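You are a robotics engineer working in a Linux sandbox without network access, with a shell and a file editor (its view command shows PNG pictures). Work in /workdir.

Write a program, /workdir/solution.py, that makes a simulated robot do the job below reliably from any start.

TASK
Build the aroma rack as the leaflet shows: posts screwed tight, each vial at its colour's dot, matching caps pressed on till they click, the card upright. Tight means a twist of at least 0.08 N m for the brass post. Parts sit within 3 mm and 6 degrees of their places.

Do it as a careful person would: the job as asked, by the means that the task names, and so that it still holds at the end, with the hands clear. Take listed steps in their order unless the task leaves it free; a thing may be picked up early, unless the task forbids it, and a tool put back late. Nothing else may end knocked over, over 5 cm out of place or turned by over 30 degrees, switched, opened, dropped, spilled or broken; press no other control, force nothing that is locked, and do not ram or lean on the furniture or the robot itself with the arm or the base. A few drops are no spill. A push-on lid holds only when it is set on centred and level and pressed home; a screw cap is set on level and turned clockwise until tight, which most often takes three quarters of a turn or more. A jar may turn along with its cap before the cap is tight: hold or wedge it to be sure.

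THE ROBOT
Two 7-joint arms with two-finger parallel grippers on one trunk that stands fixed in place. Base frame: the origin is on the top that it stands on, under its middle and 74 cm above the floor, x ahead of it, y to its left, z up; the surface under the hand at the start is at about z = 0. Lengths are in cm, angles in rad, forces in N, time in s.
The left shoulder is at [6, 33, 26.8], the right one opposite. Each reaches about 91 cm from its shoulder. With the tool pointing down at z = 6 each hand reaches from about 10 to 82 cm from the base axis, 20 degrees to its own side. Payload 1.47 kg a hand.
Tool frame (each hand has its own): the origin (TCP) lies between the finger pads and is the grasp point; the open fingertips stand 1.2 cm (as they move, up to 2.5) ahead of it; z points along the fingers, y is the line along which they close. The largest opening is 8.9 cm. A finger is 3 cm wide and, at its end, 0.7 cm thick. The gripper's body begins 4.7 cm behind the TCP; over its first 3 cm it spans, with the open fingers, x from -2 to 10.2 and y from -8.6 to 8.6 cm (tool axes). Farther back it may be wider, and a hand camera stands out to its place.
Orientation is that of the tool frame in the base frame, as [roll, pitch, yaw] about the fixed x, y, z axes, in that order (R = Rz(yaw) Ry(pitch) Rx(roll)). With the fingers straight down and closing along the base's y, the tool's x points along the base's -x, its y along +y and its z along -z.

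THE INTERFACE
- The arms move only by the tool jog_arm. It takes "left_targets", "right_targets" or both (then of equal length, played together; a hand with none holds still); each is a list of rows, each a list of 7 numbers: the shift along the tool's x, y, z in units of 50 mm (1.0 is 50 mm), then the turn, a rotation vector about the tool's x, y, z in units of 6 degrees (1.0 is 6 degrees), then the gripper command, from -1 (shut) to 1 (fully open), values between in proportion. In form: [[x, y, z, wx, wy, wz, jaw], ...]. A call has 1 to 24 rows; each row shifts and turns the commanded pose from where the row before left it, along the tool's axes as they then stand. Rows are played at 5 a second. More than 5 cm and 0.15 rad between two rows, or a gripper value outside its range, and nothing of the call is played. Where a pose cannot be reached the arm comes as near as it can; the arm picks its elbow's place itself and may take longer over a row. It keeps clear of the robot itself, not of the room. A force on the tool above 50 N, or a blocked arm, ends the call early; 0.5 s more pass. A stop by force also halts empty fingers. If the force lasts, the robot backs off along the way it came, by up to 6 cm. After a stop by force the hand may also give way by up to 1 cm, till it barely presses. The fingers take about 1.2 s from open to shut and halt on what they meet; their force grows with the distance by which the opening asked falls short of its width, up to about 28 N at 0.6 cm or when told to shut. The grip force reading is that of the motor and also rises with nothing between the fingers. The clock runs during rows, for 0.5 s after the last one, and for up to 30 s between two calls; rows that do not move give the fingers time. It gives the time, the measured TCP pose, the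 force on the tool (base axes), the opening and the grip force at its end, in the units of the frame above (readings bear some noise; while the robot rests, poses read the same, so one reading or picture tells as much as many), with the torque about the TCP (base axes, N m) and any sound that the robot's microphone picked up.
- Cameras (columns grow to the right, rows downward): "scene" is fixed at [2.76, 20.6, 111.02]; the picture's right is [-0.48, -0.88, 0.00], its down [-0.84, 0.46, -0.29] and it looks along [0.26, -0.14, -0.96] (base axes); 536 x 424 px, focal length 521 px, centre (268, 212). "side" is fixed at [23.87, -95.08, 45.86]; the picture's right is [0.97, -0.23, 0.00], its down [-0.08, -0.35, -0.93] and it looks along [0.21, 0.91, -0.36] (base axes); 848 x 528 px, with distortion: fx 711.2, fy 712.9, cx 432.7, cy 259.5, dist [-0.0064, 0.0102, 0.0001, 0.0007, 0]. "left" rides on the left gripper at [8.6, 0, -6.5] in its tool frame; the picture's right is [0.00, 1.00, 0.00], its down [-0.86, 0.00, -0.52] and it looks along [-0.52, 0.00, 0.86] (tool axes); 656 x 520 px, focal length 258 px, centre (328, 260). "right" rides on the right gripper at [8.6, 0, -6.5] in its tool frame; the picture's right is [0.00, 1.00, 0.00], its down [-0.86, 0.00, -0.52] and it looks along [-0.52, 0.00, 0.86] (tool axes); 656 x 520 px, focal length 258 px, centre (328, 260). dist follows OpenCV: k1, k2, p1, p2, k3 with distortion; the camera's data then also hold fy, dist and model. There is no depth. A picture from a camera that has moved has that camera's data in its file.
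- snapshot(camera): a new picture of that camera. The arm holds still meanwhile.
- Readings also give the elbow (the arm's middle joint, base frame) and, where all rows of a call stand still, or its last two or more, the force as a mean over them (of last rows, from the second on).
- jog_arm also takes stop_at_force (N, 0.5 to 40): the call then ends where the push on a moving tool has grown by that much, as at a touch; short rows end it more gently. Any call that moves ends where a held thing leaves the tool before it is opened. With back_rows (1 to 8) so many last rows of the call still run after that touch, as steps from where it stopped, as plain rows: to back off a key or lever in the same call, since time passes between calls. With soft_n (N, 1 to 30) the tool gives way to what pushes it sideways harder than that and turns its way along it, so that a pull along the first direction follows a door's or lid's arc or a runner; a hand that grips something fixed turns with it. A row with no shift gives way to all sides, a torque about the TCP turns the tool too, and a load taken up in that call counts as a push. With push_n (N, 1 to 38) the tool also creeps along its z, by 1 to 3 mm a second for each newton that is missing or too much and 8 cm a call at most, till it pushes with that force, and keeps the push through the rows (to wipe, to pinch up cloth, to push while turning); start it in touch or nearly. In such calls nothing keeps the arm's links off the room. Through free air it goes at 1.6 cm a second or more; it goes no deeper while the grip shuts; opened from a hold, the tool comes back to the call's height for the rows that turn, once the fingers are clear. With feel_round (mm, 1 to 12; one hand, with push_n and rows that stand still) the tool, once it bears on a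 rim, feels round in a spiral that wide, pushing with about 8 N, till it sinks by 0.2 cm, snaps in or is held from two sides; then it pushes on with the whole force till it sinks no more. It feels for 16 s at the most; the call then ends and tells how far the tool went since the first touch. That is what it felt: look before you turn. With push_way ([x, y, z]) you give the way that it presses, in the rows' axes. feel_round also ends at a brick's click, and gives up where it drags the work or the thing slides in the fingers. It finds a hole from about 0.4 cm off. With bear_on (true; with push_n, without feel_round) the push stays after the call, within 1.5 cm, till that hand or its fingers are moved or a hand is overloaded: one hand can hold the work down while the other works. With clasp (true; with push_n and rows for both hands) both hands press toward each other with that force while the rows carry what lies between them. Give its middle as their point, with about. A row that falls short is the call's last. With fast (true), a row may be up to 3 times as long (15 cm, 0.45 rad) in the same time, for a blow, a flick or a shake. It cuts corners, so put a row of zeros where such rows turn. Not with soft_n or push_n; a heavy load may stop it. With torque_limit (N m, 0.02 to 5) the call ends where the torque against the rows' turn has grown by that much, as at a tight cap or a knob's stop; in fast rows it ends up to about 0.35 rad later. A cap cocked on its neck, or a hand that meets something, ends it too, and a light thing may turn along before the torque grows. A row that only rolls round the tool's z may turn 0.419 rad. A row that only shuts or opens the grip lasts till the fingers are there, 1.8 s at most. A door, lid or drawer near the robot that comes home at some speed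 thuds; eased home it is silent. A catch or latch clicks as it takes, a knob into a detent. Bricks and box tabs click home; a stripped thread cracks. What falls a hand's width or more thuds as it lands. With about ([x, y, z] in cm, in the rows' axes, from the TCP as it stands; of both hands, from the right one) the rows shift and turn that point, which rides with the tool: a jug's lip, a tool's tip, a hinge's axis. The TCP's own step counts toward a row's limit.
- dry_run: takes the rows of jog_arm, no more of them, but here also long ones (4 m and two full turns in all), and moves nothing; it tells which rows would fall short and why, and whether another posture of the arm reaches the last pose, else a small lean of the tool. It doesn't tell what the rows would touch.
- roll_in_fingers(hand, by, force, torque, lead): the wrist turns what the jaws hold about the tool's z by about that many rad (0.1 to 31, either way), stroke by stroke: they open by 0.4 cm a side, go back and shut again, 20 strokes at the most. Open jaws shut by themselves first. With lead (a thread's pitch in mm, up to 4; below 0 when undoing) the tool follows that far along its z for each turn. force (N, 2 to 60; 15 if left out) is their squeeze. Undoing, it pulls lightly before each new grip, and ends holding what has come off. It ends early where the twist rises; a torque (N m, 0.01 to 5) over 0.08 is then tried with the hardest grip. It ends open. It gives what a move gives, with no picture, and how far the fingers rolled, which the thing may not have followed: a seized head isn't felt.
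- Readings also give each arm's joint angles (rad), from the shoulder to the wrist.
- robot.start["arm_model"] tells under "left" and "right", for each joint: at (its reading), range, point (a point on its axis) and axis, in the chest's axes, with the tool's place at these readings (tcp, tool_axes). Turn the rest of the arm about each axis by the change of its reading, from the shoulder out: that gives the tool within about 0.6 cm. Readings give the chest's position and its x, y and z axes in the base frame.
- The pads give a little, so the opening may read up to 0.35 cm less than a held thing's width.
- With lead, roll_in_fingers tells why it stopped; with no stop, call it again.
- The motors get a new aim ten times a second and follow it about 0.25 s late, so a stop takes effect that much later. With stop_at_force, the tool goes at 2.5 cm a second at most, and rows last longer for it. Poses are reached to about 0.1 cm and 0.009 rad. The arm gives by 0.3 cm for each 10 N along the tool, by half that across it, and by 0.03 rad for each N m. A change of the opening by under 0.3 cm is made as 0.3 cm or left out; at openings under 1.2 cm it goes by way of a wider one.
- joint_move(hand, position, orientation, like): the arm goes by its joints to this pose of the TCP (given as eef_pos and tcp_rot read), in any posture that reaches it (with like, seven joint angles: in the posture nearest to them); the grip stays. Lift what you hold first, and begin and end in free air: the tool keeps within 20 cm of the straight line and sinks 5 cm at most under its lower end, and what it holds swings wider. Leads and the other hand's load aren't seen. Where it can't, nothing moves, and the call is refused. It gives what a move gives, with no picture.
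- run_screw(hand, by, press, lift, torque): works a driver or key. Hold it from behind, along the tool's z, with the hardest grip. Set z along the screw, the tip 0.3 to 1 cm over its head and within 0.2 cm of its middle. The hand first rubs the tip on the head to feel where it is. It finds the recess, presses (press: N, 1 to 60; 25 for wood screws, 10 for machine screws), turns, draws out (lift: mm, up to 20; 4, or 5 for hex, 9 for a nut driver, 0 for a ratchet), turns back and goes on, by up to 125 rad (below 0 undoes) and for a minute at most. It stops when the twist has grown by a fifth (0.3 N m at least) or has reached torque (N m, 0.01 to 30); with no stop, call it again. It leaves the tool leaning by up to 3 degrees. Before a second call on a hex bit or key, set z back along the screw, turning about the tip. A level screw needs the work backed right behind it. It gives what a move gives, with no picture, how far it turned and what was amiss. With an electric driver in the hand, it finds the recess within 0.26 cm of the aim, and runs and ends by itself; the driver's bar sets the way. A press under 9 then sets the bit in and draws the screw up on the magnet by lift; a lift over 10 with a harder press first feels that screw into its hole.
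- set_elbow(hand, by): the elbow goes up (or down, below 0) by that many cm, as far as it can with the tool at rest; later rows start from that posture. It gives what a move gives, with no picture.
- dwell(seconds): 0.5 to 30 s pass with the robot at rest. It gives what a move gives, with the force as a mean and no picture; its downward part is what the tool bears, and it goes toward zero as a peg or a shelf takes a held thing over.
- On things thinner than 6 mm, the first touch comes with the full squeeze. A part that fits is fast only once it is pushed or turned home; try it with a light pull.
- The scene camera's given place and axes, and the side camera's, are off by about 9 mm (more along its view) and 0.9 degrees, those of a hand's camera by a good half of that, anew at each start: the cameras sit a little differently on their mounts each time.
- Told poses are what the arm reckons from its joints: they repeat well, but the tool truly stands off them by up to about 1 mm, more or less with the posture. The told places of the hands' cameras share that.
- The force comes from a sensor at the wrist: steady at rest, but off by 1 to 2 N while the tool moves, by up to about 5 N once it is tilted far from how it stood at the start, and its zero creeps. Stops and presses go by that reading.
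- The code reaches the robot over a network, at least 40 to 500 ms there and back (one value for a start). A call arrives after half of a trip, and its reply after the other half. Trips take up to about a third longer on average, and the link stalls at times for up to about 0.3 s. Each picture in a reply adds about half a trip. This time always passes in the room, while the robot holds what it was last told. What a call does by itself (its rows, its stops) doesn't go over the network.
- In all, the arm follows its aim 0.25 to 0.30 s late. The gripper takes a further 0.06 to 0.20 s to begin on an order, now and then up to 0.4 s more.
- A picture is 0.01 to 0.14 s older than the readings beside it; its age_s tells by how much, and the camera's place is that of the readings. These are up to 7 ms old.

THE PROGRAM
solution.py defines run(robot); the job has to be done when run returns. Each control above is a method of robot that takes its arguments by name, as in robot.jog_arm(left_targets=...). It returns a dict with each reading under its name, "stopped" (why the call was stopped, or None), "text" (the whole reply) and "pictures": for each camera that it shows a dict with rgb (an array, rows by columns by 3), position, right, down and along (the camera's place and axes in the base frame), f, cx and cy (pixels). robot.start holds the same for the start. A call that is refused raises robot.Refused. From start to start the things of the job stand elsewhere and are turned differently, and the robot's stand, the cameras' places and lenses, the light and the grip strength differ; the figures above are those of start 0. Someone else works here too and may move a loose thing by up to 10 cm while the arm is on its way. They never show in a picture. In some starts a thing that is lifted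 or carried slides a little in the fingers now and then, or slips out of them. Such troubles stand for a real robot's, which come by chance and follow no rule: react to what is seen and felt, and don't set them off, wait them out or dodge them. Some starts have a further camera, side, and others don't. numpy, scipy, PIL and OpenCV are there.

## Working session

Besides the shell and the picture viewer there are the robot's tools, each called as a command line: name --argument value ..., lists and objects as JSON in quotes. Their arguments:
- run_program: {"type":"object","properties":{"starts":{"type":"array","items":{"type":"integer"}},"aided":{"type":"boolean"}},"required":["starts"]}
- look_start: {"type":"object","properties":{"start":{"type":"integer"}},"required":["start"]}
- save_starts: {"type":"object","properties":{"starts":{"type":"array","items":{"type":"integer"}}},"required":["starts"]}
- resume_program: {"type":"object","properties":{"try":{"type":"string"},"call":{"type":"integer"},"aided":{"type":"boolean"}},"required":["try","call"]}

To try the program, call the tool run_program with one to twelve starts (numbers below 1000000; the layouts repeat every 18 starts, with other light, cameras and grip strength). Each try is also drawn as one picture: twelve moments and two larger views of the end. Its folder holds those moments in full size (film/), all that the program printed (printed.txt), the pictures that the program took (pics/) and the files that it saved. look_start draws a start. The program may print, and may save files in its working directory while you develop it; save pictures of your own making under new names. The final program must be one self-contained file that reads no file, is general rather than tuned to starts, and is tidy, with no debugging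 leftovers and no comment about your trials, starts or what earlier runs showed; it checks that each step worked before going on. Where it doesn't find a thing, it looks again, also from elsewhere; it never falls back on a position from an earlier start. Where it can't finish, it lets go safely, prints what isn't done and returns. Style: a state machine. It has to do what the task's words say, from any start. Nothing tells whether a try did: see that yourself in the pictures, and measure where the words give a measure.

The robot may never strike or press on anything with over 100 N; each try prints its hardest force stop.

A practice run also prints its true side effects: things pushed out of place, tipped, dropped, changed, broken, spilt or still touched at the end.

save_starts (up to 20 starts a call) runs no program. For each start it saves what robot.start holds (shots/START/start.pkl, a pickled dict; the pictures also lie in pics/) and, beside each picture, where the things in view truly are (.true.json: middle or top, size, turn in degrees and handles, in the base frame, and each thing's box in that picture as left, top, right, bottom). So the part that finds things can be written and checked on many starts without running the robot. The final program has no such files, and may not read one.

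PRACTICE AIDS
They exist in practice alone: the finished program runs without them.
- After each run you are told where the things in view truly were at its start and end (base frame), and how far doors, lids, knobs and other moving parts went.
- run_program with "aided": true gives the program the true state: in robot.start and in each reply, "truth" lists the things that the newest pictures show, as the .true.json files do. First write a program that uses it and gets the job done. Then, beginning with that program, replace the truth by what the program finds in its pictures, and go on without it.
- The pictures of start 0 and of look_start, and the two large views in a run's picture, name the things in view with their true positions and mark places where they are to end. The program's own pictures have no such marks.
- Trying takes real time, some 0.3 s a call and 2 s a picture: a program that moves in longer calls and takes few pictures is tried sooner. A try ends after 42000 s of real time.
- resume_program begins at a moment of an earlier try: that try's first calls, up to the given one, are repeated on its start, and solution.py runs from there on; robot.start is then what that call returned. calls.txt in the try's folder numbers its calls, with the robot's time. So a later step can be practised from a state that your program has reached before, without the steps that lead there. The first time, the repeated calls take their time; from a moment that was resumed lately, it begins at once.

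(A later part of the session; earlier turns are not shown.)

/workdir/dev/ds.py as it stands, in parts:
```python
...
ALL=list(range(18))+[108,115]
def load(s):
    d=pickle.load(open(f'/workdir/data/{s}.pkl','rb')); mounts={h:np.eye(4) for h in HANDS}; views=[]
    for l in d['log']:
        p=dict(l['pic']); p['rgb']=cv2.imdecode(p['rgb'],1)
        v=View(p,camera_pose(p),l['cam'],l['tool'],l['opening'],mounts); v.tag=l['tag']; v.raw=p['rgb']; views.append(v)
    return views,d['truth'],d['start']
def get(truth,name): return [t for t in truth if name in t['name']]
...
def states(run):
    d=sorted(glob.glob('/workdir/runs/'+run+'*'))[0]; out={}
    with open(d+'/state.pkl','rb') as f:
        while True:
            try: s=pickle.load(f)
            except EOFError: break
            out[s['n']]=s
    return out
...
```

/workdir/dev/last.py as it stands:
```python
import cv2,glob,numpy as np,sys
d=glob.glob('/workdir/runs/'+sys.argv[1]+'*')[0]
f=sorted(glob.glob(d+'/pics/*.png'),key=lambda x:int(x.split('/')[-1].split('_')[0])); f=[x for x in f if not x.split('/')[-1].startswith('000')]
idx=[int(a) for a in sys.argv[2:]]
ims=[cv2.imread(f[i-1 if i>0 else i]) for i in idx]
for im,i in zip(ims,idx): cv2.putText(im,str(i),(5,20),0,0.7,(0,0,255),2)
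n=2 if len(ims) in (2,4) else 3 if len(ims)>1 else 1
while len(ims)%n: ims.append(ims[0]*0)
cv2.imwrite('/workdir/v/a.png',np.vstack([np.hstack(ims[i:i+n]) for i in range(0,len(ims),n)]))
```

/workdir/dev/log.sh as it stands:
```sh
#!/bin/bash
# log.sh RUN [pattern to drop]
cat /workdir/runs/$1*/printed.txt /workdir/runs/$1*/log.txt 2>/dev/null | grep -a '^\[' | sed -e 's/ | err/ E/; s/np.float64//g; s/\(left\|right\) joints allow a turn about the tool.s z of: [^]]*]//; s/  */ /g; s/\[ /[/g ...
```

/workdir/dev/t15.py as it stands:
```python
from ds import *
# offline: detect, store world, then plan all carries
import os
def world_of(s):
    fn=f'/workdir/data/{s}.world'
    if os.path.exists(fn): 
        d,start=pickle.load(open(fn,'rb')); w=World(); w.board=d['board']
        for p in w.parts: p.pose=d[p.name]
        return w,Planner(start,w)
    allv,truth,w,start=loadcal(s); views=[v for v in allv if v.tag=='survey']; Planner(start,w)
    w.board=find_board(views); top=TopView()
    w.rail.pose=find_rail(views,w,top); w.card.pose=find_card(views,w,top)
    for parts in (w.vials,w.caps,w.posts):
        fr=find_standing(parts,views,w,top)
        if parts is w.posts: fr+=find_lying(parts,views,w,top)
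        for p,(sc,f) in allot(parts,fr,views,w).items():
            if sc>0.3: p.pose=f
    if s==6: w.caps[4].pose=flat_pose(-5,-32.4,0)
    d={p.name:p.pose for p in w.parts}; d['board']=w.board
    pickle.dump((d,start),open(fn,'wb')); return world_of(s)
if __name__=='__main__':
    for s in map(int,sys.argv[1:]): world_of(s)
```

```bash
cd /workdir && dev/log.sh 024_start381 | head -34; cd dev; python - <<'E'
from ds import *
for run in ('024_start381','021_start363','020_start3'):
    try: S=states(run)
    except Exception as e: print(run,e); continue
    print(run)
    for n,s in list(S.items())[:46]:
        ts=[t for t in s['truth'] if 'post' in t['name']]
        print(n,s.get('t'),s['hand'],[(np.round(t['centre'],1).tolist()) for t in ts])
E
```

```text
[19 29s p6] board 0.65 0.53 
[39 60s p12] board 0.63 0.38 
[79 114s p24] calibrated 0.72 12 [-0.54 -0.55 -0.23 -0.1 -0.1 -0.51] [0.31 0.28 0.44 -0.73 -0.49 -0.41] E [-0.02 -0. -0.55] tilt 0 est 0.1
[85 151s p26] confirm post 1 0.85 [0. -0. 0.] E [0.04 -0.02 0.08] tilt 90 est 90.0
[85 151s p26] PLAN post 1 [[-0. 0. 1. ] [40.62 18.12 0.9 ]] left 2.89 1.20 1.13 6.00 
[91 163s p27] confirm post 1 0.82 [-0.19 0.11 -0.01] E [-0.16 0.08 0.07] tilt 90 est 89.9
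[94 168s p28] confirm post 1 0.83 [0.03 -0.01 -0.04] E [-0.14 0.06 0.03] tilt 90 est 89.8
[95 170s p28] grip 1.60 28.30 [-0.31 0.07 0.09] 
[96 170s p29] in hand 0.66 [0.04 0.02 -0.02] [0. -0.02 0.04] 1.60 E [-0.13 0.02 0.04] tilt 90 est 89.9 true in hand [1. 0.03 2.1 ]
[99 172s p30] in hand 0.70 [0.02 0. 0.04] [-0. -0.04 0.01] 1.60 E [-0.17 0.07 0.01] tilt 90 est 89.9 true in hand [0.97 0.03 2.15]
[100 172s p30] REFUSED left from [1.27 0.28 0.05 2.19 -0.74 0.41 -1.84] like [1.48 0.68 -0.91 1.63 -0.26 1.91 2.31] at [41.21 15.94 23.5 ] other [1.62 0.19 -1.69 0.7 -0.03 1.7 0.01] 1.60 
[105 181s p31] in hand 0.68 [0.01 0. -0. ] [0. 0.02 0.01] 1.60 E [-0.03 -0.04 0.06] tilt 0 est 0.4 true in hand [1.22 0.05 2.14]
[107 186s p31] lowered ((0.0), (0.0)) [0.04 0.02 0.1 ] [-0.7 -0.2 0.7] 
[110 189s p32] confirm post 1 0.71 [-0.02 0.13 0. ] E [-0.1 0.04 -0. ] tilt 0 est 0.1
[110 189s p32] PLAN post 1 seat right 0.54 0.00 0.27 6.00 
[114 196s p33] confirm post 1 0.82 [0.02 -0.05 0. ] E [-0.09 -0.01 0. ] tilt 0 est 0.1
[117 202s p34] confirm post 1 0.78 [-0.03 -0.02 0. ] E [-0.12 -0.03 0. ] tilt 0 est 0.2
[119 205s p34] grip 1.60 27.50 [-0.17 0.37 -0.24] 
[120 205s p35] in hand 0.71 [0.01 -0.05 -0. ] [0.07 0.07 -0. ] 1.60 E [-0.1 -0.08 0.01] tilt 0 est 0.4 true in hand [0.14 0.04 1.41]
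[123 208s p36] in hand 0.72 [0. -0. 0.] [0.01 0.05 -0. ] 1.60 E [-0.04 -0.14 -0.04] tilt 0 est 0.1 true in hand [0.12 -0.03 1.37]
[126 212s p37] in hand 0.73 [0. -0. -0.02] [0.01 0.07 -0. ] 1.60 E [-0.06 0.14 0.01] tilt 0 est 0.2 true in hand [0.18 0.03 1.41]
[126 212s p37] confirm base 0.91 [0.03 0.04 0. ] E [0.05 -0.01 -0.55] tilt 0 est 0.1
[128 215s p38] in hand 0.66 [0. -0. -0.] [0.01 0.05 -0. ] 1.60 E [-0.1 0.09 0.01] tilt 0 est 0.3 true in hand [0.19 -0.01 1.4 ]
[128 215s p38] confirm base 0.87 [-0.02 -0. 0. ] E [0.03 -0.02 -0.54] tilt 0 est 0.1
[130 218s p38] lowered ((0.0), (0.0)) [-0.03 0.07 0.36] [-0.1 0.2 0.1] 
[131 287s p38] roll fingers rolled: 19.722 | strokes: 7 [-0.11 -0.25 -0.19] 
[132 321s p38] roll fingers rolled: 4.957 | strokes: 4 | stopped: the twist at the wrist rose to the torque asked for [-0.07 -0.24 -0.33] 
[136 326s p39] confirm base 0.90 [-0.08 -0.22 0. ] E [0.05 -0.04 -0.54] tilt 0 est 0.1
[136 326s p39] verify 0.78 [-0. 0.01 0.08] E [-0.03 -0.04 0.16] tilt 0 est 0.1
[143 334s p41] confirm post 2 0.00 [0.09 0. 0. ] E [3.04 -1.98 0.08] tilt 90 est 89.8
[143 334s p41] detect post 2 0.71 [12.24 29.22 0.84] E [-0.05 0.05 0. ] tilt 90 est 90.8
[145 340s p41] REFUSED right from [1.85 -0.18 -0.84 2.4 0.23 1.53 -0.21] like [1.98 -0.53 -1.48 2.59 0.98 2.15 -1.66] at [10.49 -12.26 40.47] other [1.57 0.18 -1.62 0.69 -0.05 1.71 0.02] 8.87 
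[153 349s p43] confirm post 2 0.78 [0. -0. 0.] E [-0.01 -0.02 0.17] tilt 90 est 89.4
[153 349s p43] TROUBLE plan the post 2 cannot be gripped 
024_start381
1 None right [[12.8, 24.7, 1.1], [21.3, -19.5, 1.7]]
2 None right [[12.8, 24.7, 1.1], [21.3, -19.5, 1.7]]
3 None right [[12.8, 24.7, 1.1], [21.3, -19.5, 1.7]]
4 None right [[12.8, 24.7, 1.1], [21.3, -19.5, 1.7]]
5 None right [[12.8, 24.7, 1.1], [21.3, -19.5, 1.7]]
6 None right [[12.8, 24.7, 1.1], [21.3, -19.5, 1.7]]
7 None left [[12.8, 24.7, 1.1], [21.3, -19.5, 1.7]]
8 None left [[12.8, 24.7, 1.1], [21.3, -19.5, 1.7]]
9 None left [[12.8, 24.7, 1.1], [21.3, -19.5, 1.7]]
10 None left [[12.8, 24.7, 1.1], [21.3, -19.5, 1.7]]
11 None left [[12.8, 24.7, 1.1], [21.3, -19.5, 1.7]]
12 None left [[12.8, 24.7, 1.1], [21.3, -19.5, 1.7]]
13 None left [[12.8, 24.7, 1.1], [21.3, -19.5, 1.7]]
14 None left [[12.8, 24.7, 1.1], [21.3, -19.5, 1.7]]
15 None left [[12.8, 24.7, 1.1], [21.3, -19.5, 1.7]]
16 None left [[12.8, 24.7, 1.1], [21.3, -19.5, 1.7]]
17 None left [[12.8, 24.7, 1.1], [21.3, -19.5, 1.7]]
18 None left [[12.8, 24.7, 1.1], [21.3, -19.5, 1.7]]
19 None right [[12.8, 24.7, 1.1], [21.3, -19.5, 1.7]]
20 None right [[12.8, 24.7, 1.1], [21.3, -19.5, 1.7]]
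21 None right [[12.8, 24.7, 1.1], [21.3, -19.5, 1.7]]
22 None right [[12.8, 24.7, 1.1], [21.3, -19.5, 1.7]]
23 None right [[12.8, 24.7, 1.1], [21.3, -19.5, 1.7]]
24 None right [[12.8, 24.7, 1.1], [21.3, -19.5, 1.7]]
25 None right [[12.8, 24.7, 1.1], [21.3, -19.5, 1.7]]
26 None right [[12.8, 24.7, 1.1], [21.3, -19.5, 1.7]]
27 None left [[12.8, 24.7, 1.1], [21.3, -19.5, 1.7]]
28 None left [[12.8, 24.7, 1.1], [21.3, -19.5, 1.7]]
29 None left [[12.6, 24.8, 1.1], [21.3, -19.5, 1.7]]
30 None left [[10.3, 27.2, 0.8], [21.3, -19.5, 7.7]]
31 None left [[10.3, 27.2, 0.8], [40.6, 18.3, 9.7]]
32 None left [[10.3, 27.2, 0.8], [40.7, 18.2, 3.7]]
33 None right [[10.3, 27.2, 0.8], [40.7, 18.2, 3.7]]
34 None right [[10.3, 27.2, 0.8], [40.7, 18.2, 3.7]]
35 None right [[10.3, 27.2, 0.8], [40.7, 18.2, 3.7]]
36 None right [[10.3, 27.2, 0.8], [40.6, 18.2, 9.7]]
37 None right [[10.3, 27.2, 0.8], [20.7, 18.6, 11.9]]
38 None right [[10.3, 27.2, 0.8], [20.8, 18.6, 7.8]]
39 None right [[10.3, 27.2, 0.8], [20.6, 18.6, 5.9]]
40 None right [[10.3, 27.2, 0.8], [20.6, 18.6, 5.9]]
41 None right [[10.3, 27.2, 0.8], [20.6, 18.6, 5.9]]
42 None right [[10.3, 27.2, 0.8], [20.6, 18.6, 5.9]]
43 None right [[10.3, 27.2, 0.8], [20.6, 18.6, 5.9]]
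021_start363
1 None right [[12.8, 24.7, 1.1], [21.3, -19.5, 1.7]]
2 None right [[12.8, 24.7, 1.1], [21.3, -19.5, 1.7]]
3 None right [[12.8, 24.7, 1.1], [21.3, -19.5, 1.7]]
4 None right [[12.8, 24.7, 1.1], [21.3, -19.5, 1.7]]
5 None right [[12.8, 24.7, 1.1], [21.3, -19.5, 1.7]]
6 None right [[12.8, 24.7, 1.1], [21.3, -19.5, 1.7]]
7 None left [[12.8, 24.7, 1.1], [21.3, -19.5, 1.7]]
8 None left [[12.8, 24.7, 1.1], [21.3, -19.5, 1.7]]
9 None left [[12.8, 24.7, 1.1], [21.3, -19.5, 1.7]]
10 None left [[12.8, 24.7, 1.1], [21.3, -19.5, 1.7]]
11 None left [[12.8, 24.7, 1.1], [21.3, -19.5, 1.7]]
12 None left [[12.8, 24.7, 1.1], [21.3, -19.5, 1.7]]
13 None left [[12.8, 24.7, 1.1], [21.3, -19.5, 1.7]]
14 None left [[12.8, 24.7, 1.1], [21.3, -19.5, 1.7]]
15 None left [[12.8, 24.7, 1.1], [21.3, -19.5, 1.7]]
16 None left [[12.8, 24.7, 1.1], [21.3, -19.5, 1.7]]
17 None left [[12.8, 24.7, 1.1], [21.3, -19.5, 1.7]]
18 None left [[12.8, 24.7, 1.1], [21.3, -19.5, 1.7]]
19 None right [[12.8, 24.7, 1.1], [21.3, -19.5, 1.7]]
20 None right [[12.8, 24.7, 1.1], [21.3, -19.5, 1.7]]
21 None right [[12.8, 24.7, 1.1], [21.3, -19.5, 1.7]]
22 None right [[12.8, 24.7, 1.1], [21.3, -19.5, 1.7]]
23 None right [[12.8, 24.7, 1.1], [21.3, -19.5, 1.7]]
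24 None right [[12.8, 24.7, 1.1], [21.3, -19.5, 1.7]]
25 None left [[12.8, 24.7, 1.1], [21.3, -19.5, 1.7]]
26 None left [[12.8, 24.7, 1.1], [21.3, -19.5, 1.7]]
27 None left [[10.3, 27.2, 0.8], [21.2, -19.6, 1.7]]
28 None left [[10.3, 27.2, 0.8], [21.2, -19.6, 1.7]]
29 None left [[10.3, 27.2, 0.8], [21.2, -19.6, 1.7]]
30 None left [[10.3, 27.2, 0.8], [21.2, -19.6, 1.7]]
31 None left [[10.3, 27.2, 0.8], [21.2, -19.6, 1.7]]
32 None left [[10.3, 27.2, 0.8], [21.2, -19.6, 1.7]]
33 None left [[10.3, 27.2, 0.8], [21.2, -19.6, 1.7]]
34 None left [[10.3, 27.2, 0.8], [21.2, -19.6, 1.7]]
35 None left [[10.3, 27.2, 0.8], [21.2, -19.6, 1.7]]
36 None left [[10.3, 27.2, 0.8], [21.2, -19.6, 7.7]]
37 None left [[10.3, 27.2, 0.8], [21.2, -19.6, 7.8]]
38 None left [[10.3, 27.2, 0.8], [21.2, -19.6, 1.7]]
39 None left [[10.3, 27.2, 0.8], [21.2, -19.6, 1.7]]
40 None left [[10.3, 27.2, 0.8], [21.2, -19.6, 1.7]]
41 None left [[10.3, 27.2, 0.8], [21.2, -19.6, 1.7]]
42 None left [[10.3, 27.2, 0.8], [21.2, -19.6, 1.7]]
43 None left [[10.3, 27.2, 0.8], [21.2, -19.6, 1.7]]
44 None left [[10.3, 27.2, 0.8], [21.2, -19.6, 1.7]]
45 None left [[10.3, 27.2, 0.8], [21.2, -19.6, 1.7]]
46 None left [[10.3, 27.2, 0.8], [21.1, -19.6, 7.7]]
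020_start3
1 None right [[12.8, 24.7, 1.1], [21.3, -19.5, 1.7]]
2 None right [[12.8, 24.7, 1.1], [21.3, -19.5, 1.7]]
3 None right [[12.8, 24.7, 1.1], [21.3, -19.5, 1.7]]
4 None right [[12.8, 24.7, 1.1], [21.3, -19.5, 1.7]]
5 None right [[12.8, 24.7, 1.1], [21.3, -19.5, 1.7]]
6 None right [[12.8, 24.7, 1.1], [21.3, -19.5, 1.7]]
7 None left [[12.8, 24.7, 1.1], [21.3, -19.5, 1.7]]
8 None left [[12.8, 24.7, 1.1], [21.3, -19.5, 1.7]]
9 None left [[12.8, 24.7, 1.1], [21.3, -19.5, 1.7]]
10 None left [[12.8, 24.7, 1.1], [21.3, -19.5, 1.7]]
11 None left [[12.8, 24.7, 1.1], [21.3, -19.5, 1.7]]
12 None left [[12.8, 24.7, 1.1], [21.3, -19.5, 1.7]]
13 None right [[12.8, 24.7, 1.1], [21.3, -19.5, 1.7]]
14 None right [[12.8, 24.7, 1.1], [21.3, -19.5, 1.7]]
15 None right [[12.8, 24.7, 1.1], [21.3, -19.5, 1.7]]
16 None right [[12.8, 24.7, 1.1], [21.3, -19.5, 1.7]]
17 None right [[12.8, 24.7, 1.1], [21.3, -19.5, 1.7]]
18 None right [[12.8, 24.7, 1.1], [21.3, -19.5, 1.7]]
19 None right [[12.8, 24.7, 1.1], [21.3, -19.5, 1.7]]
20 None right [[12.8, 24.7, 1.1], [21.3, -19.5, 1.7]]
21 None right [[12.8, 24.7, 1.1], [21.3, -19.5, 1.7]]
22 None right [[12.8, 24.7, 1.1], [21.3, -19.5, 1.7]]
23 None right [[12.8, 24.7, 1.1], [21.3, -19.5, 1.7]]
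24 None right [[12.8, 24.7, 1.1], [21.3, -19.5, 1.7]]
25 None right [[12.8, 24.7, 1.1], [21.3, -19.5, 1.7]]
26 None right [[12.8, 24.7, 1.1], [21.3, -19.5, 1.7]]
27 None right [[12.8, 24.7, 1.1], [21.3, -19.5, 1.7]]
28 None right [[12.8, 24.7, 1.1], [21.3, -19.5, 1.7]]
29 None right [[12.8, 24.7, 1.1], [21.3, -19.5, 1.7]]
30 None right [[12.8, 24.7, 1.1], [21.3, -19.5, 1.7]]
31 None right [[12.8, 24.7, 1.1], [21.3, -19.5, 1.7]]
32 None right [[12.8, 24.7, 1.1], [21.3, -19.5, 1.7]]
33 None right [[12.8, 24.7, 1.1], [21.3, -19.5, 1.7]]
34 None right [[12.8, 24.7, 1.1], [21.3, -19.5, 1.7]]
35 None right [[12.8, 24.7, 1.1], [21.3, -19.5, 1.7]]
36 None right [[12.8, 24.7, 1.1], [21.3, -19.5, 1.7]]
37 None right [[12.8, 24.7, 1.1], [21.3, -19.5, 1.7]]
38 None right [[12.8, 24.7, 1.1], [21.3, -19.5, 1.7]]
39 None right [[12.8, 24.7, 1.1], [21.3, -19.5, 1.7]]
40 None right [[12.8, 24.7, 1.1], [21.3, -19.5, 1.7]]
41 None right [[12.8, 24.7, 1.1], [21.3, -19.5, 1.7]]
42 None right [[12.8, 24.7, 1.1], [21.3, -19.5, 1.7]]
43 None right [[12.8, 24.7, 1.1], [21.3, -19.5, 1.7]]
44 None right [[12.8, 24.7, 1.1], [21.3, -19.5, 1.7]]
45 None right [[12.8, 24.7, 1.1], [21.3, -19.5, 1.7]]
46 None right [[12.8, 24.7, 1.1], [21.3, -19.5, 1.7]]
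```

```bash
cd /workdir && cat src/e_body.py dev/note.py dev/tail.py
```

```text
# ---------------------------------------------------------------------------------------------
# Moving
# ---------------------------------------------------------------------------------------------

ROW_SHIFT, ROW_TURN, ROW_TIME, CALL_ROWS = 5.0, 6 * DEG, 0.2, 24


class Body:
    """The robot's controls in terms of poses, with its readings and what each hand holds."""

    def __init__(self, robot, planner):
        self.robot, self.planner = robot, planner
        self.reading, self.heard = robot.start, []
        self.aim = {hand: self.tool(hand) for hand in HANDS}
        self.jaw = {hand: OPEN for hand in HANDS}
        self.load = {hand: None for hand in HANDS}
        self.retreat = {hand: None for hand in HANDS}

    def tool(self, hand):
        rotation = Rotation.from_euler("xyz", self.reading[hand + "_tcp_rot"]).as_matrix()
        return pose(self.reading[hand + "_eef_pos"], rotation)

    def posture(self, hand):
        return np.array(self.reading[hand + "_joint angles"], float)

    def opening(self, hand):
        return self.reading[hand + "_gripper_width"]

    def force(self, hand):
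        return np.array(self.reading.get(hand + "_mean force", self.reading[hand + "_contact_force"]), float)

    def call(self, control, **arguments):
        try:
            self.reading = getattr(self.robot, control)(**arguments)
        except self.robot.Refused as refusal:
            raise NoWay(f"{control} was refused: {refusal}") from None
        self.heard += [line for line in self.reading["text"].splitlines() if line.startswith("heard")]
        return self.reading

    def rest(self, seconds=0.5):
        self.call("dwell", seconds=seconds)

    def take_aim(self, hand):
        """Takes the measured pose for the commanded one; right for a hand that nothing pushes."""
        self.aim[hand] = self.tool(hand)

    def row(self, hand, start, end):
        step = inverse(start) @ end
        jaw = float(np.clip(2 * self.jaw[hand] / OPEN - 1, -1, 1))
        return [*(step[:3, 3] / ROW_SHIFT).tolist(), *(turn_vector(step[:3, :3]) / ROW_TURN).tolist(), jaw]

    def still_rows(self, hand, count):
        return [self.row(hand, np.eye(4), np.eye(4))] * count

    def move(self, hand, *targets, speed=12.0, settle=1, **options):
        """Straight lines through the targets; tells whether they were all played."""
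        poses = [self.aim[hand]]
        for target in targets:
            start = poses[-1]
            distance, angle = gap(start, target)
            count = max(1, math.ceil(distance / (speed * ROW_TIME)), math.ceil(angle / min(0.14, speed / 60)))
            poses += [between(start, target, (step + 1) / count) for step in range(count)]
        rows = [self.row(hand, a, b) for a, b in zip(poses, poses[1:])] + self.still_rows(hand, settle)
        for first in range(0, len(rows), CALL_ROWS):
            reply = self.call("jog_arm", **{hand + "_targets": rows[first:first + CALL_ROWS]}, **options)
            if reply["stopped"] or "out of reach" in reply["text"]:
                self.take_aim(hand)
                return False
        self.aim[hand] = poses[-1]
        return True

    def go(self, hand, *targets, **options):
        """A move through free air, which has to arrive."""
        if not self.move(hand, *targets, **options):
            raise Trouble(f"the {hand} hand was stopped: {self.reading['stopped'] or 'out of reach'}")
        distance, angle = gap(self.tool(hand), self.aim[hand])
        if distance > 0.25 or angle > 0.02:
            self.take_aim(hand)

    def set_jaw(self, hand, opening):
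        self.jaw[hand] = opening
        self.call("jog_arm", **{hand + "_targets": self.still_rows(hand, 2)})
        return self.opening(hand)

    def back_off(self, hand):
        """Rises straight up to where the hand began its way down among the things."""
        top, self.retreat[hand] = self.retreat[hand], None
        if top is not None:
            self.go(hand, shifted(self.aim[hand], max(0.0, top[2, 3] - self.aim[hand][2, 3]) * EZ), speed=8)

    def swing(self, hand, posture, target=None, halvings=2):
        """One joint move; where the robot refuses it, it is tried in two halves."""
        tool = self.planner.arms[hand].tool(posture[None])[0] if target is None else target
        angles = Rotation.from_matrix(tool[:3, :3]).as_euler("xyz")
        try:
            reply = self.call("joint_move", hand=hand, position=tool[:3, 3].tolist(),
                              orientation=angles.tolist(), like=posture.tolist())
        except NoWay:
            if not halvings:
                raise
            self.swing(hand, (self.posture(hand) + posture) / 2, None, halvings - 1)
            return self.swing(hand, posture, target, halvings - 1)
        self.aim[hand] = tool
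        if reply["stopped"] or gap(self.tool(hand), tool)[0] > 0.5:
            self.take_aim(hand)
            raise Trouble(f"the {hand} arm was stopped: {reply['stopped']}")

    def travel(self, hand, goal, target=None):
        """Brings the arm into the goal posture by joint moves, each checked from where it starts."""
        planner, route = self.planner, []
        self.back_off(hand)
        state = max(self.opening(hand), 1.0), self.load[hand], self.posture(OTHER[hand])
        for _ in range(12):
            if not route or not planner.is_free(hand, self.posture(hand), route[0], *state):
                route = planner.route(hand, self.posture(hand), goal, *state)
            posture = route.pop(0)
            self.swing(hand, posture, None if route else target)
            if not route:
                return
        raise NoWay(f"the {hand} arm does not get into its posture")

    def is_parked(self, hand):
        return self.tool(hand)[2, 3] > 55

    def park(self, hand):
        if not self.is_parked(hand):
            self.travel(hand, PARKED)

    def reach(self, hand, target, posture, opening=None):
        """Parks the other arm and brings the tool to the target in the given posture, with that opening."""
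        self.park(OTHER[hand])
        if opening is not None and opening < self.jaw[hand]:
            self.back_off(hand)
            self.set_jaw(hand, opening)
        self.travel(hand, posture, target)
        if opening is not None:
            self.set_jaw(hand, opening)


import pickle, os, sys
np.set_printoptions(precision=2, suppress=True, linewidth=200)
TRUTH = {}
NAMES = dict(zip(COLOURS, ('cherry', 'lemon', 'mint', 'violet', 'pepper')))
class Spy:
    def __init__(self, robot):
        self._r = robot; self.start = robot.start; self.Refused = robot.Refused; self.n = 0; self.t = 0; self.pics = 0
        TRUTH['spy'] = self
    def __getattr__(self, name):
        f = getattr(self._r, name)
        def g(**k):
            self.n += 1; self.pics += name == 'snapshot'
            try: r = f(**k)
            except self.Refused as e:
                if name == 'joint_move':
                    b = TRUTH['eyes'].body
                    note('REFUSED', k['hand'], 'from', b.posture(k['hand']), 'like', np.array(k['like']), 'at', np.array(k['position']), 'other', b.posture(OTHER[k['hand']]), b.opening(k['hand']))
                raise
            self.t = r.get('t', self.t)
            if r.get('truth'): TRUTH['now'] = r['truth']
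            if name == 'snapshot' and 'eyes' in TRUTH:
                e = TRUTH['eyes']; h = k['camera']; p = dict(r['pictures'][h]); p['rgb'] = cv2.imencode('.png', np.asarray(p['rgb']))[1]
                with open('state.pkl', 'ab') as f_:
                    pickle.dump(dict(n=self.pics, hand=h, pic=p, mounts=dict(e.mounts), tfc=e.tool_from_camera[h], opening=e.body.opening(h), board=e.world.board,
                        poses={q.name: q.pose for q in e.world.parts}, seats={q.name: q.seat for q in e.world.parts}, truth=r.get('truth'), load=e.body.load[h] and (e.body.load[h][0].name, e.body.load[h][1]),
                        q={x: e.body.posture(x) for x in HANDS}), f_)
            return r
        return g
def note(*a, part=None, frame=None):
    extra = ''
    if part is not None and 'now' in TRUTH:
        name = {'vial': NAMES.get(part.colour), 'cap': part.colour}.get(part.kind, part.kind)
        c = middle_of(part, frame)
        ts = [t for t in TRUTH['now'] if name in t['name']]
        if ts:
            t = min(ts, key=lambda t: length(c - t['centre'])); extra = f"| err {c - t['centre']} tilt {t['tilt']} est {tilt(frame)/DEG:.1f}"
            if a[0] == 'in hand':
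                b = TRUTH['eyes'].body; h = [h for h in HANDS if b.load[h]][0]; extra += f" true in hand {apply(inverse(b.tool(h)), t['centre'])}"
    s = TRUTH.get('spy')
    if s is None: return
    with open('log.txt', 'a') as f_:
        print(' '.join(str(y) for y in [f'[{s.n} {s.t:.0f}s p{s.pics}]', *[f'{x:.2f}' if isinstance(x, (float, np.floating)) else x for x in a], extra]).replace('\n', ''), file=f_)

def sound(body):
    known = ('left_', 'right_', 'chest', 't:')
    return ' | '.join(l for l in body.reading['text'].splitlines() if not l.startswith(known) and not l.startswith('stopped in row'))

def run(robot):
    job = Job(Spy(robot)); TRUTH['eyes'] = job.eyes
    job.run(); note('END')
```

```bash
cd /workdir && dev/log.sh 021_start363 | head -12; echo ....; dev/log.sh 021_start363 | tail -5; echo; head -c 3000 runs/023_start363/printed.txt; diff <(sed -n '/^def run/,$p' runs/023_start363/solution.py | tail -40) /dev/null | head -60
```

```text
[20 34s p6] board 0.58 0.48 
[40 67s p12] board 0.59 0.42 
[80 127s p24] calibrated 0.80 12 [-0.07 -0.09 -1.03 0.16 0.15 -0.06] [0.54 0.47 -0.31 -0.34 0.44 0.1 ] E [-0.01 0. -0.5 ] tilt 0 est 0.1
[80 127s p24] PLAN base [[0. -0. 1. ]
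[86 167s p25] confirm base 0.88 [-0.03 -0. -0. ] E [-0.04 0. -0.5 ] tilt 0 est 0.1
[89 172s p26] confirm base 0.85 [-0.01 0. -0. ] E [-0.06 0. -0.5 ] tilt 0 est 0.1
[90 175s p26] grip 7.79 27.80 [-0.27 0.08 0.79] 
[91 175s p27] in hand 0.83 [-0.08 0.01 -0. ] [0.07 -0.05 -0.07] 7.79 E [-0.11 0.04 -0.52] tilt 0 est 0.1 true in hand [-0.96 -0.08 0.4 ]
[94 178s p28] in hand 0.85 [-0. -0. -0.02] [0.01 -0.07 -0.01] 7.79 E [-0.02 0.02 -0.5 ] tilt 0 est 0.1 true in hand [-1.03 -0.01 0.4 ]
[97 181s p29] in hand 0.86 [0. -0. -0.01] [0.02 -0. -0.01] 7.79 E [-0.06 0.07 -0.5 ] tilt 0 est 0.1 true in hand [-0.96 -0.05 0.4 ]
[99 186s p29] lowered ((0.0), (0.0)) [0.01 0.02 0.11] [-0.7 0.2 -3. ] 
[102 189s p30] confirm base 0.85 [0.01 0.08 0.01] E [-0.01 0.13 -0.59] tilt 0 est 0.0
....
[607 945s p187] lowered ((0.0), (0.0)) [0.06 -0.05 -0.03] [-0.7 0.4 0.5] 
[610 948s p188] confirm post 1 0.81 [0.03 -0.01 -0. ] E [-0.06 -0.01 0.14] tilt 90 est 90.2
[616 957s p190] confirm yellow cap 0.89 [-0.01 -0.02 0. ] E [-0.08 0.01 0.1 ] tilt 0 est 0.4
[616 957s p190] TROUBLE choose the post 1 could not be fitted 
[618 962s p190] END 

no [ 1.34  0.69  0.    1.54 -1.05  1.52  2.28] [ 38.87 -14.86  16.24] it found no way there; nothing moved
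no [ 1.34  0.67  0.    1.57 -1.03  1.46  2.07] [ 38.34 -15.2   15.44] it found no way there; nothing moved
no [ 1.33  0.65  0.    1.61 -1.02  1.41  1.87] [ 37.73 -15.54  14.68] it found no way there; nothing moved
ok [ 1.33  0.61  0.01  1.67 -0.99  1.3   1.46] [ 1.34  0.6  -0.    1.68 -0.99  1.29  1.46] [ 36.34 -16.17  13.28] None
ok [ 1.34  0.69  0.    1.54 -1.05  1.52  2.28] [ 1.35  0.69 -0.01  1.54 -1.04  1.52  2.28] [ 38.87 -14.86  16.24] None
1,40d0
<             if name == 'snapshot' and 'eyes' in TRUTH:
<                 e = TRUTH['eyes']; h = k['camera']; p = dict(r['pictures'][h]); p['rgb'] = cv2.imencode('.png', np.asarray(p['rgb']))[1]
<                 with open('state.pkl', 'ab') as f_:
<                     pickle.dump(dict(n=self.pics, hand=h, pic=p, mounts=dict(e.mounts), tfc=e.tool_from_camera[h], opening=e.body.opening(h), board=e.world.board,
<                         poses={q.name: q.pose for q in e.world.parts}, seats={q.name: q.seat for q in e.world.parts}, truth=r.get('truth'), load=e.body.load[h] and (e.body.load[h][0].name, e.body.load[h][1]),
<                         q={x: e.body.posture(x) for x in HANDS}), f_)
<             return r
<         return g
< def note(*a, part=None, frame=None):
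<     extra = ''
<     if part is not None and 'now' in TRUTH:
<         name = {'vial': NAMES.get(part.colour), 'cap': part.colour}.get(part.kind, part.kind)
<         c = middle_of(part, frame)
<         ts = [t for t in TRUTH['now'] if name in t['name']]
<         if ts:
<             t = min(ts, key=lambda t: length(c - t['centre'])); extra = f"| err {c - t['centre']} tilt {t['tilt']} est {tilt(frame)/DEG:.1f}"
<             if a[0] == 'in hand':
<                 b = TRUTH['eyes'].body; h = [h for h in HANDS if b.load[h]][0]; extra += f" true in hand {apply(inverse(b.tool(h)), t['centre'])}"
<     s = TRUTH['spy']
<     with open('log.txt', 'a') as f_:
<         print(' '.join(str(y) for y in [f'[{s.n} {s.t:.0f}s p{s.pics}]', *[f'{x:.2f}' if isinstance(x, (float, np.floating)) else x for x in a], extra]).replace('\n', ''), file=f_)
< 
< def sound(body):
<     known = ('left_', 'right_', 'chest', 't:')
<     return ' | '.join(l for l in body.reading['text'].splitlines() if not l.startswith(known) and not l.startswith('stopped in row'))
< AM={'left': {'at': [1.21231, -0.59533, -0.51732, 2.17538, -0.28152, 1.50151, -2.34677], 'range': [[-3.05433, 3.05433], [-2.02458, 2.05949], [-3.05433, 3.05433], [-0.05236, 3.15905], [-3.05433, 3.05433], [-1.65806, 3.10669], [-3.05433, 3.05433]], 'point': [[6.0, 33.0, 0.0], [6.0, 33.0, 0.0], [0.23, 48.39, 24.26], [3.99, 45.76, 26.82], [29.89, 22.59, 31.86], [29.89, 22.59, 31.86], [35.22, 17.18, 22.16]], 'axis': [[0.0, 0.0, -1.0], [0.9364, 0.3509, 0.0], [0.1968, -0.5252, -0.8279], [0.6701, 0.6884, -0.2774], [-0.7007, 0.7101, 0.0696], [0.7118, 0.7024, -0.0002], [0.0004, -0.0001, 1.0]], 'slides': [False, False, False, False, False, False, False], 'tcp': [35.21, 17.18, 7.18], 'tool_axes': [[-1.0, -0.0029, 0.0004], [-0.0029, 1.0, 0.0001],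 [-0.0004, 0.0001, -1.0]]}, 'right': {'at': [0.4653, -0.05742, 0.07313, 2.00905, 0.00471, 1.18997, -2.60525], 'range': [[-3.05433, 3.05433], [-2.02458, 2.05949], [-3.05433, 3.05433], [-0.05236, 3.15905], [-3.05433, 3.05433], [-1.65806, 3.10669], [-3.05433, 3.05433]], 'point': [[6.0, -33.0, 0.0], [6.0, -33.0, 0.0], [4.5, -33.75, 29.26], [9.0, -31.07, 29.56], [38.78, -13.31, 24.02], [38.78, -13.31, 24.02], [45.31, -9.42, 14.32]], 'axis': [[0.0, 0.0, 1.0], [-0.4487, 0.8937, 0.0], [-0.0513, -0.0258, 0.9984], [-0.5128, 0.8585, -0.0042], [0.7978, 0.4747, -0.3717], [-0.5112, 0.8594, 0.0002], [-0.0001, 0.0002, -1.0]], 'slides': [False, False, False, False, False, False, False], 'tcp': [45.31, -9.42, -0.66], 'tool_axes': [[-1.0, -0.0003, 0.0001], [-0.0003, 1.0, 0.0002], [-0.0001, 0.0002, -1.0]]}}
< CH=[0.0, -0.0, 26.79]
< def run(robot):
<     arm=Arm(AM['left'],np.array(CH)); q=np.array(robot.start['left_joint angles']); goal=np.array([1.34,0.69,0,1.54,-1.05,1.52,2.28])
<     def jm(g):
<         tool=arm.tool(g[None])[0]
<         try:
<             r=robot.joint_move(hand='left', position=tool[:3, 3].tolist(), orientation=Rotation.from_matrix(tool[:3, :3]).as_euler('xyz').tolist(), like=g.tolist())
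<             print('ok',g,np.array(r['left_joint angles']),tool[:3,3],r['stopped']); return np.array(r['left_joint angles'])
<         except robot.Refused as e: print('no',g,tool[:3,3],e)
<     for k in range(3):
<         for s in (1,0.95,0.9,0.8,0.7,0.6,0.5,0.4,0.3,0.2,0.1):
<             r=jm(q+s*(goal-q))
<             if r is not None: q=r; break
<         if s==1: break
```

```bash
cd /workdir && dev/log.sh 021_start363 | grep -E "PLAN|TROUBLE|detect" | head -30 | cut -c1-170; dev/log.sh 020_start3 | grep -E "PLAN|TROUBLE|detect" | head -8 | cut -c1-170; python dev/last.py 024_start381 26 43
```

```text
[80 127s p24] PLAN base [[0. -0. 1. ]
[108 195s p32] PLAN post 1 [[-0. -0. 1. ]
[120 212s p36] TROUBLE set_down joint_move was refused: it found no way there; nothing moved 
[140 240s p42] PLAN post 1 [[-0. 0. 1. ]
[152 260s p46] TROUBLE set_down joint_move was refused: it found no way there; nothing moved 
[172 288s p52] PLAN post 1 [[-0. 0. 1. ]
[185 309s p56] TROUBLE set_down joint_move was refused: it found no way there; nothing moved 
[205 337s p62] PLAN post 1 [[-0. 0. 1. ]
[217 357s p66] TROUBLE set_down joint_move was refused: it found no way there; nothing moved 
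[237 385s p72] PLAN post 1 [[-0. 0. 1. ]
[249 405s p76] TROUBLE set_down joint_move was refused: it found no way there; nothing moved 
[269 433s p82] PLAN post 1 [[-0. 0. 1. ]
[281 453s p86] TROUBLE set_down joint_move was refused: it found no way there; nothing moved 
[301 481s p92] PLAN post 1 [[-0. 0. 1. ]
[313 500s p96] TROUBLE set_down joint_move was refused: it found no way there; nothing moved 
[333 529s p102] PLAN post 1 [[-0. 0. 1. ]
[345 548s p106] TROUBLE set_down joint_move was refused: it found no way there; nothing moved 
[365 576s p112] PLAN post 1 [[-0. 0. 1. ]
[377 594s p116] TROUBLE set_down joint_move was refused: it found no way there; nothing moved 
[397 622s p122] PLAN post 1 [[-0. 0. 1. ]
[409 641s p126] TROUBLE set_down joint_move was refused: it found no way there; nothing moved 
[429 670s p132] PLAN post 1 [[-0. 0. 1. ]
[441 688s p136] TROUBLE set_down joint_move was refused: it found no way there; nothing moved 
[461 717s p142] PLAN post 1 [[-0. 0. 1. ]
[473 736s p146] TROUBLE set_down joint_move was refused: it found no way there; nothing moved 
[493 765s p152] PLAN post 1 [[-0. 0. 1. ]
[505 784s p156] TROUBLE set_down joint_move was refused: it found no way there; nothing moved 
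[525 813s p162] PLAN post 1 [[-0. 0. 1. ]
[537 835s p166] TROUBLE set_down joint_move was refused: it found no way there; nothing moved 
[557 864s p172] PLAN post 1 [[0. 0. 1. ]
[61 96s p18] detect black vial 0.48 [25.48 -31.7 2.25] E [-11.41 -64.68 -3.71] tilt 0 est 91.8
[61 96s p18] detect yellow vial 0.47 [28.42 -14.42 2.22] E [1.76 -53.24 -3.71] tilt 0 est 91.5
[61 96s p18] detect red vial 0.45 [32.42 -31.59 2.37] E [-0.47 -57.59 -3.76] tilt 0 est 93.8
[61 96s p18] detect purple vial 0.42 [39.79 -27.72 2.67] E [16.91 -60.78 -3.7 ] tilt 0 est 96.8
[61 96s p18] detect green vial 0.40 [30.44 -26.3 2.29] E [-4.77 -58.35 -3.72] tilt 0 est 92.5
[61 96s p18] detect black cap 0.53 [27.94 40.47 1.31] E [9.12 70.95 -0.45] tilt 0 est 87.8
[61 96s p18] detect purple cap 0.30 [-11.84 -55.56 1.32] E [-44.4 -30.39 -0.47] tilt 0 est 89.3
[106 194s p32] detect green vial 0.12 [19.91 -36.94 0.9 ] E [-15.31 -64.13 -0.05] tilt 0 est 0.2
```

View /workdir/v/a.png

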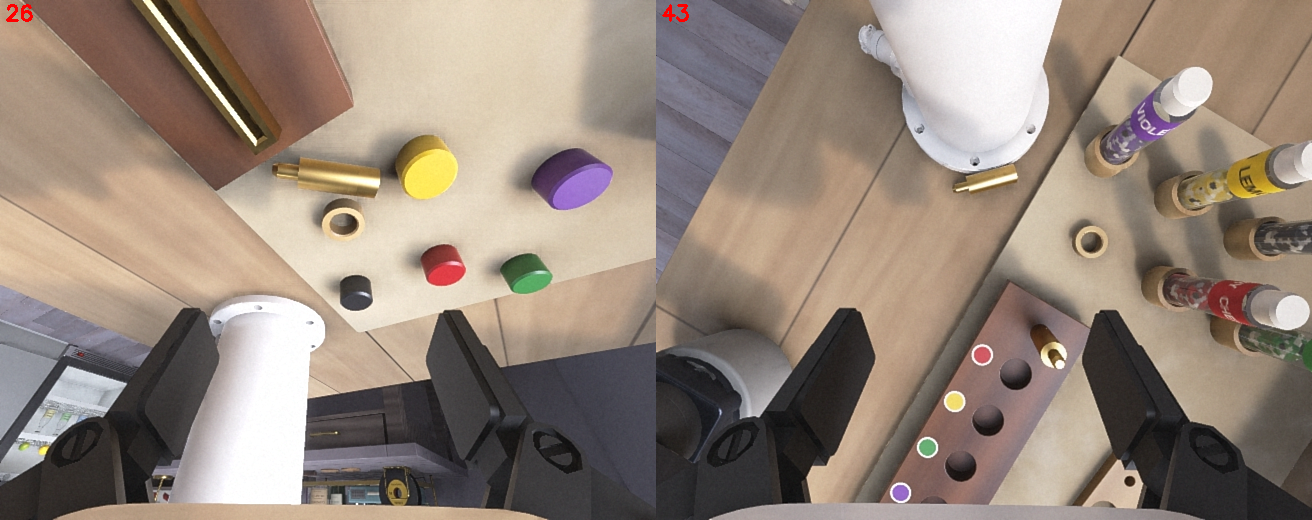

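```bash
cd /workdir/dev && cat t24.py && python - <<'E'
from ds import *
for s in ALL:
    d=pickle.load(open(f'/workdir/data/{s}.pkl','rb'))
    b=get(d['truth'],'board')[0]
    print(s,'board',np.round(b['centre'][:2],1),[(t['name'][:8],np.round(t['centre'],1).tolist(),t['tilt']) for t in d['truth'] if 'post' in t['name'] or (2<t.get('tilt',0))])
E
```

```text
from t15 import *
def show(c):
    return f"{c.hand[0]}{c.cost:.1f}"
def plan_all(s):
    w,pl=world_of(s); gp=GripPlanner(pl); w.dots=list(COLOURS); t0=time.time(); out=[]
    try:
        c=gp.base_carry()
        out.append('base '+(show(c) if c else '-'))
        if c: w.set_base(c.place.frame)
    except Trouble as t: out.append(str(t).upper())
    for p in w.parts[1:]:
        o=p.name.replace(' ','')[:1]+p.kind[0]+':'
        for k in range(4):
            try: seat,c=gp.next_carry(p,w.free_seats(p))
            except Trouble as t: c=None
            if c is None: o+="NONE"; seat=w.free_seats(p)[0]; break
            o+=show(c)+('' if seat is not None else '>')
            if seat is not None: break
            p.pose=c.place.frame
        if seat is None: o+="LOOP"; seat=w.free_seats(p)[0]
        p.seat=seat; p.pose=w.base.pose@seat; out.append(o)
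    print(s,' '.join(out),round(time.time()-t0),'s',flush=True)
if __name__=='__main__':
    for s in map(int,sys.argv[1:]): plan_all(s)
0 board [34.1  7.8] [('brass po', [19.1, 32.6, 1.7], 90), ('brass po', [23.6, -17.0, 3.7], 0)]
1 board [29.3  1.3] [('brass po', [9.7, 24.0, 0.8], 90), ('brass po', [9.0, -21.3, 0.8], 90)]
2 board [30.7  2.2] [('brass po', [12.4, 23.0, 0.8], 90), ('brass po', [16.3, -24.1, 1.7], 90)]
3 board [30.7  2.2] [('brass po', [12.8, 24.7, 1.1], 103), ('brass po', [21.3, -19.5, 1.7], 90)]
4 board [34.8 -2.3] [('brass po', [19.8, 19.3, 1.7], 90), ('brass po', [23.2, -29.2, 1.7], 90)]
5 board [30.7 -7.8] [('brass po', [10.9, 14.3, 0.8], 90), ('brass po', [21.2, -35.9, 1.7], 90)]
6 board [29.7 -6.8] [('aroma ra', [12.0, -1.0, 2.4], 8), ('holed ra', [45.8, -5.1, 1.3], 4), ('brass po', [19.3, 18.0, 3.7], 0), ('brass po', [22.6, -33.9, 1.7], 90)]
7 board [ 35.7 -12.8] [('aroma ra', [15.6, -6.8, 2.3], 4), ('brass po', [26.4, 9.0, 1.7], 90), ('brass po', [17.5, -31.0, 0.8], 90)]
8 board [30.7  2.2] [('brass po', [18.0, 28.5, 1.7], 90), ('brass po', [9.6, -23.5, 0.8], 90)]
9 board [30.7  2.2] [('holed ra', [46.7, 12.6, 1.4], 4), ('brass po', [12.2, 22.8, 0.8], 90), ('brass po', [12.0, -19.6, 1.0], 86)]
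10 board [30.7  2.2] [('brass po', [19.9, 23.8, 1.7], 90), ('brass po', [18.0, -25.4, 1.7], 90)]
11 board [35.7 -2.8] [('aroma ra', [18.9, -2.1, 2.6], 4), ('holed ra', [52.7, -13.8, 1.3], 3), ('brass po', [21.2, 21.8, 1.7], 90), ('brass po', [27.6, -24.7, 1.7], 90)]
12 board [29.8 -6.9] [('brass po', [9.8, 13.9, 0.8], 90), ('brass po', [19.2, -35.0, 1.7], 90)]
13 board [35.7 -2.8] [('brass po', [28.5, 24.2, 1.7], 90), ('brass po', [23.7, -24.7, 1.7], 90)]
14 board [29.6  1.1] [('brass po', [11.3, 23.4, 1.1], 105), ('brass po', [16.9, -23.2, 1.7], 90)]
15 board [35.7  7.2] [('brass po', [18.2, 30.7, 1.4], 77), ('brass po', [15.7, -13.5, 0.8], 90)]
16 board [35.7  7.2] [('brass po', [22.0, 32.0, 1.7], 90), ('brass po', [27.8, -16.6, 1.7], 90)]
17 board [30.7  2.2] [('brass po', [12.5, 24.3, 1.1], 103), ('brass po', [16.6, -22.5, 1.7], 90)]
108 board [34.1  7.8] [('brass po', [19.1, 32.6, 1.7], 90), ('brass po', [23.6, -17.0, 3.7], 0)]
115 board [ 35.7 -12.8] [('aroma ra', [15.6, -6.8, 2.3], 4), ('brass po', [26.4, 9.0, 1.7], 90), ('brass po', [17.5, -31.0, 0.8], 90)]
```

```bash
cd /workdir/dev && grep -l dry_run *.py; wc -l p[2-9].py; cat p5.py | cut -c1-220 | head -40; for r in ../runs/01[0-9]*; do echo $r $(grep -c dry_run $r/calls.txt); done
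```

```text
p7.py
   40 p2.py
   50 p3.py
   27 p4.py
   62 p5.py
   93 p6.py
   35 p7.py
   15 p8.py
   47 p9.py
  369 total
def run(robot):
    robot = Spy(robot)
    w = World(); planner = Planner(robot.start, w); body = Body(robot, planner); eyes = Eyes(body); hands = Hands(body, eyes); TRUTH['eyes'] = eyes; gp = hands.grips
    views = eyes.survey('right'); w.board = find_board(views); views += eyes.survey('left')
    top = TopView()
    w.base.pose = find_base(views, top)
    eyes.calibrate(views)
    w.board = find_board(views); w.rail.pose = find_rail(views, w, top); w.card.pose = find_card(views, w)
    for parts in (w.vials, w.caps, w.posts):
        fr = find_standing(parts, views, w, top)
        if parts is w.posts: fr += find_lying(parts, views, w, top)
        for p, (sc, f) in allot(parts, fr, views, w).items(): p.pose = f; note(p.name, sc, f[:3, 3]) if sc < 0.55 else 0
    def seat(part, frame, entry):
        c = gp.carry(part, [(0, w.base.pose @ frame)], GR[part.kind]); hand = c.hand
        note('SEAT', part.name, hand, c.cost)
        hands.take(part, c)
        v = hands.bring(c); hands.confirm(w.base, [v])
        goal = lambda: hands.tool_for(hand, hands.matched(part, w.base.pose @ frame, c.place.frame))
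        body.go(hand, shifted(goal(), (entry + 0.6) * EZ), stop_at_force=TOUCH)
        v = hands.check_load(hand, 0.05, 0.01); hands.confirm(w.base, [v])
        body.go(hand, shifted(goal(), (entry + 0.6) * EZ), speed=3)
        note('off', body.tool(hand)[:3, 3] - goal()[:3, 3], body.force(hand))
        r = body.move(hand, shifted(goal(), -1.0 * EZ), speed=1.5, stop_at_force=5)
        note('lowered', r, body.tool(hand)[:3, 3] - goal()[:3, 3], body.force(hand), body.reading['stopped'], sound(body))
        hands.check_load(hand, 0.05, 0.01)
        if part.kind == 'post':
            j7 = body.posture(hand)[6]; SG = {h: np.sign(planner.arms[h].axis[6] @ planner.arms[h].tcp[:3, 2]) for h in HANDS}
            T0 = body.tool(hand)
            for _ in range(3):
                r = body.call('roll_in_fingers', hand=hand, by=20.0, force=15, torque=0.12, lead=1.0)
                note('roll', r['stopped'], r['text'][r['text'].index('fingers rolled'):], body.tool(hand)[:3, 3] - goal()[:3, 3], body.posture(hand)); body.jaw[hand] = c.grip.opening
                if r['fingers rolled'] < 19: break
            body.take_aim(hand); body.set_jaw(hand, c.grip.opening)
            a = body.posture(hand)[6] - j7
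            note('back', a)
            body.go(hand, *[body.aim[hand] @ flat_pose(0, 0, 0, -a * k / 4 * SG[hand]) for k in (1, 2, 3, 4)]); note(body.posture(hand))
        if part.kind in ('cap',):
            for f in (10, 20, 30):
                r = body.move(hand, shifted(goal(), -2.0 * EZ), speed=1, stop_at_force=f)
                note('press', f, r, body.tool(hand)[:3, 3] - goal()[:3, 3], body.force(hand), sound(body))
../runs/010_start15 0
../runs/011_start15 0
../runs/012_start15 0
../runs/013_start15 0
../runs/014_start3 0
../runs/015_start3 0
../runs/016_start11 0
../runs/016_start15 0
../runs/017_start11 0
../runs/017_start15 0
../runs/018_start11 0
../runs/018_start15 0
../runs/019_start0 0
../runs/019_start15 0
```

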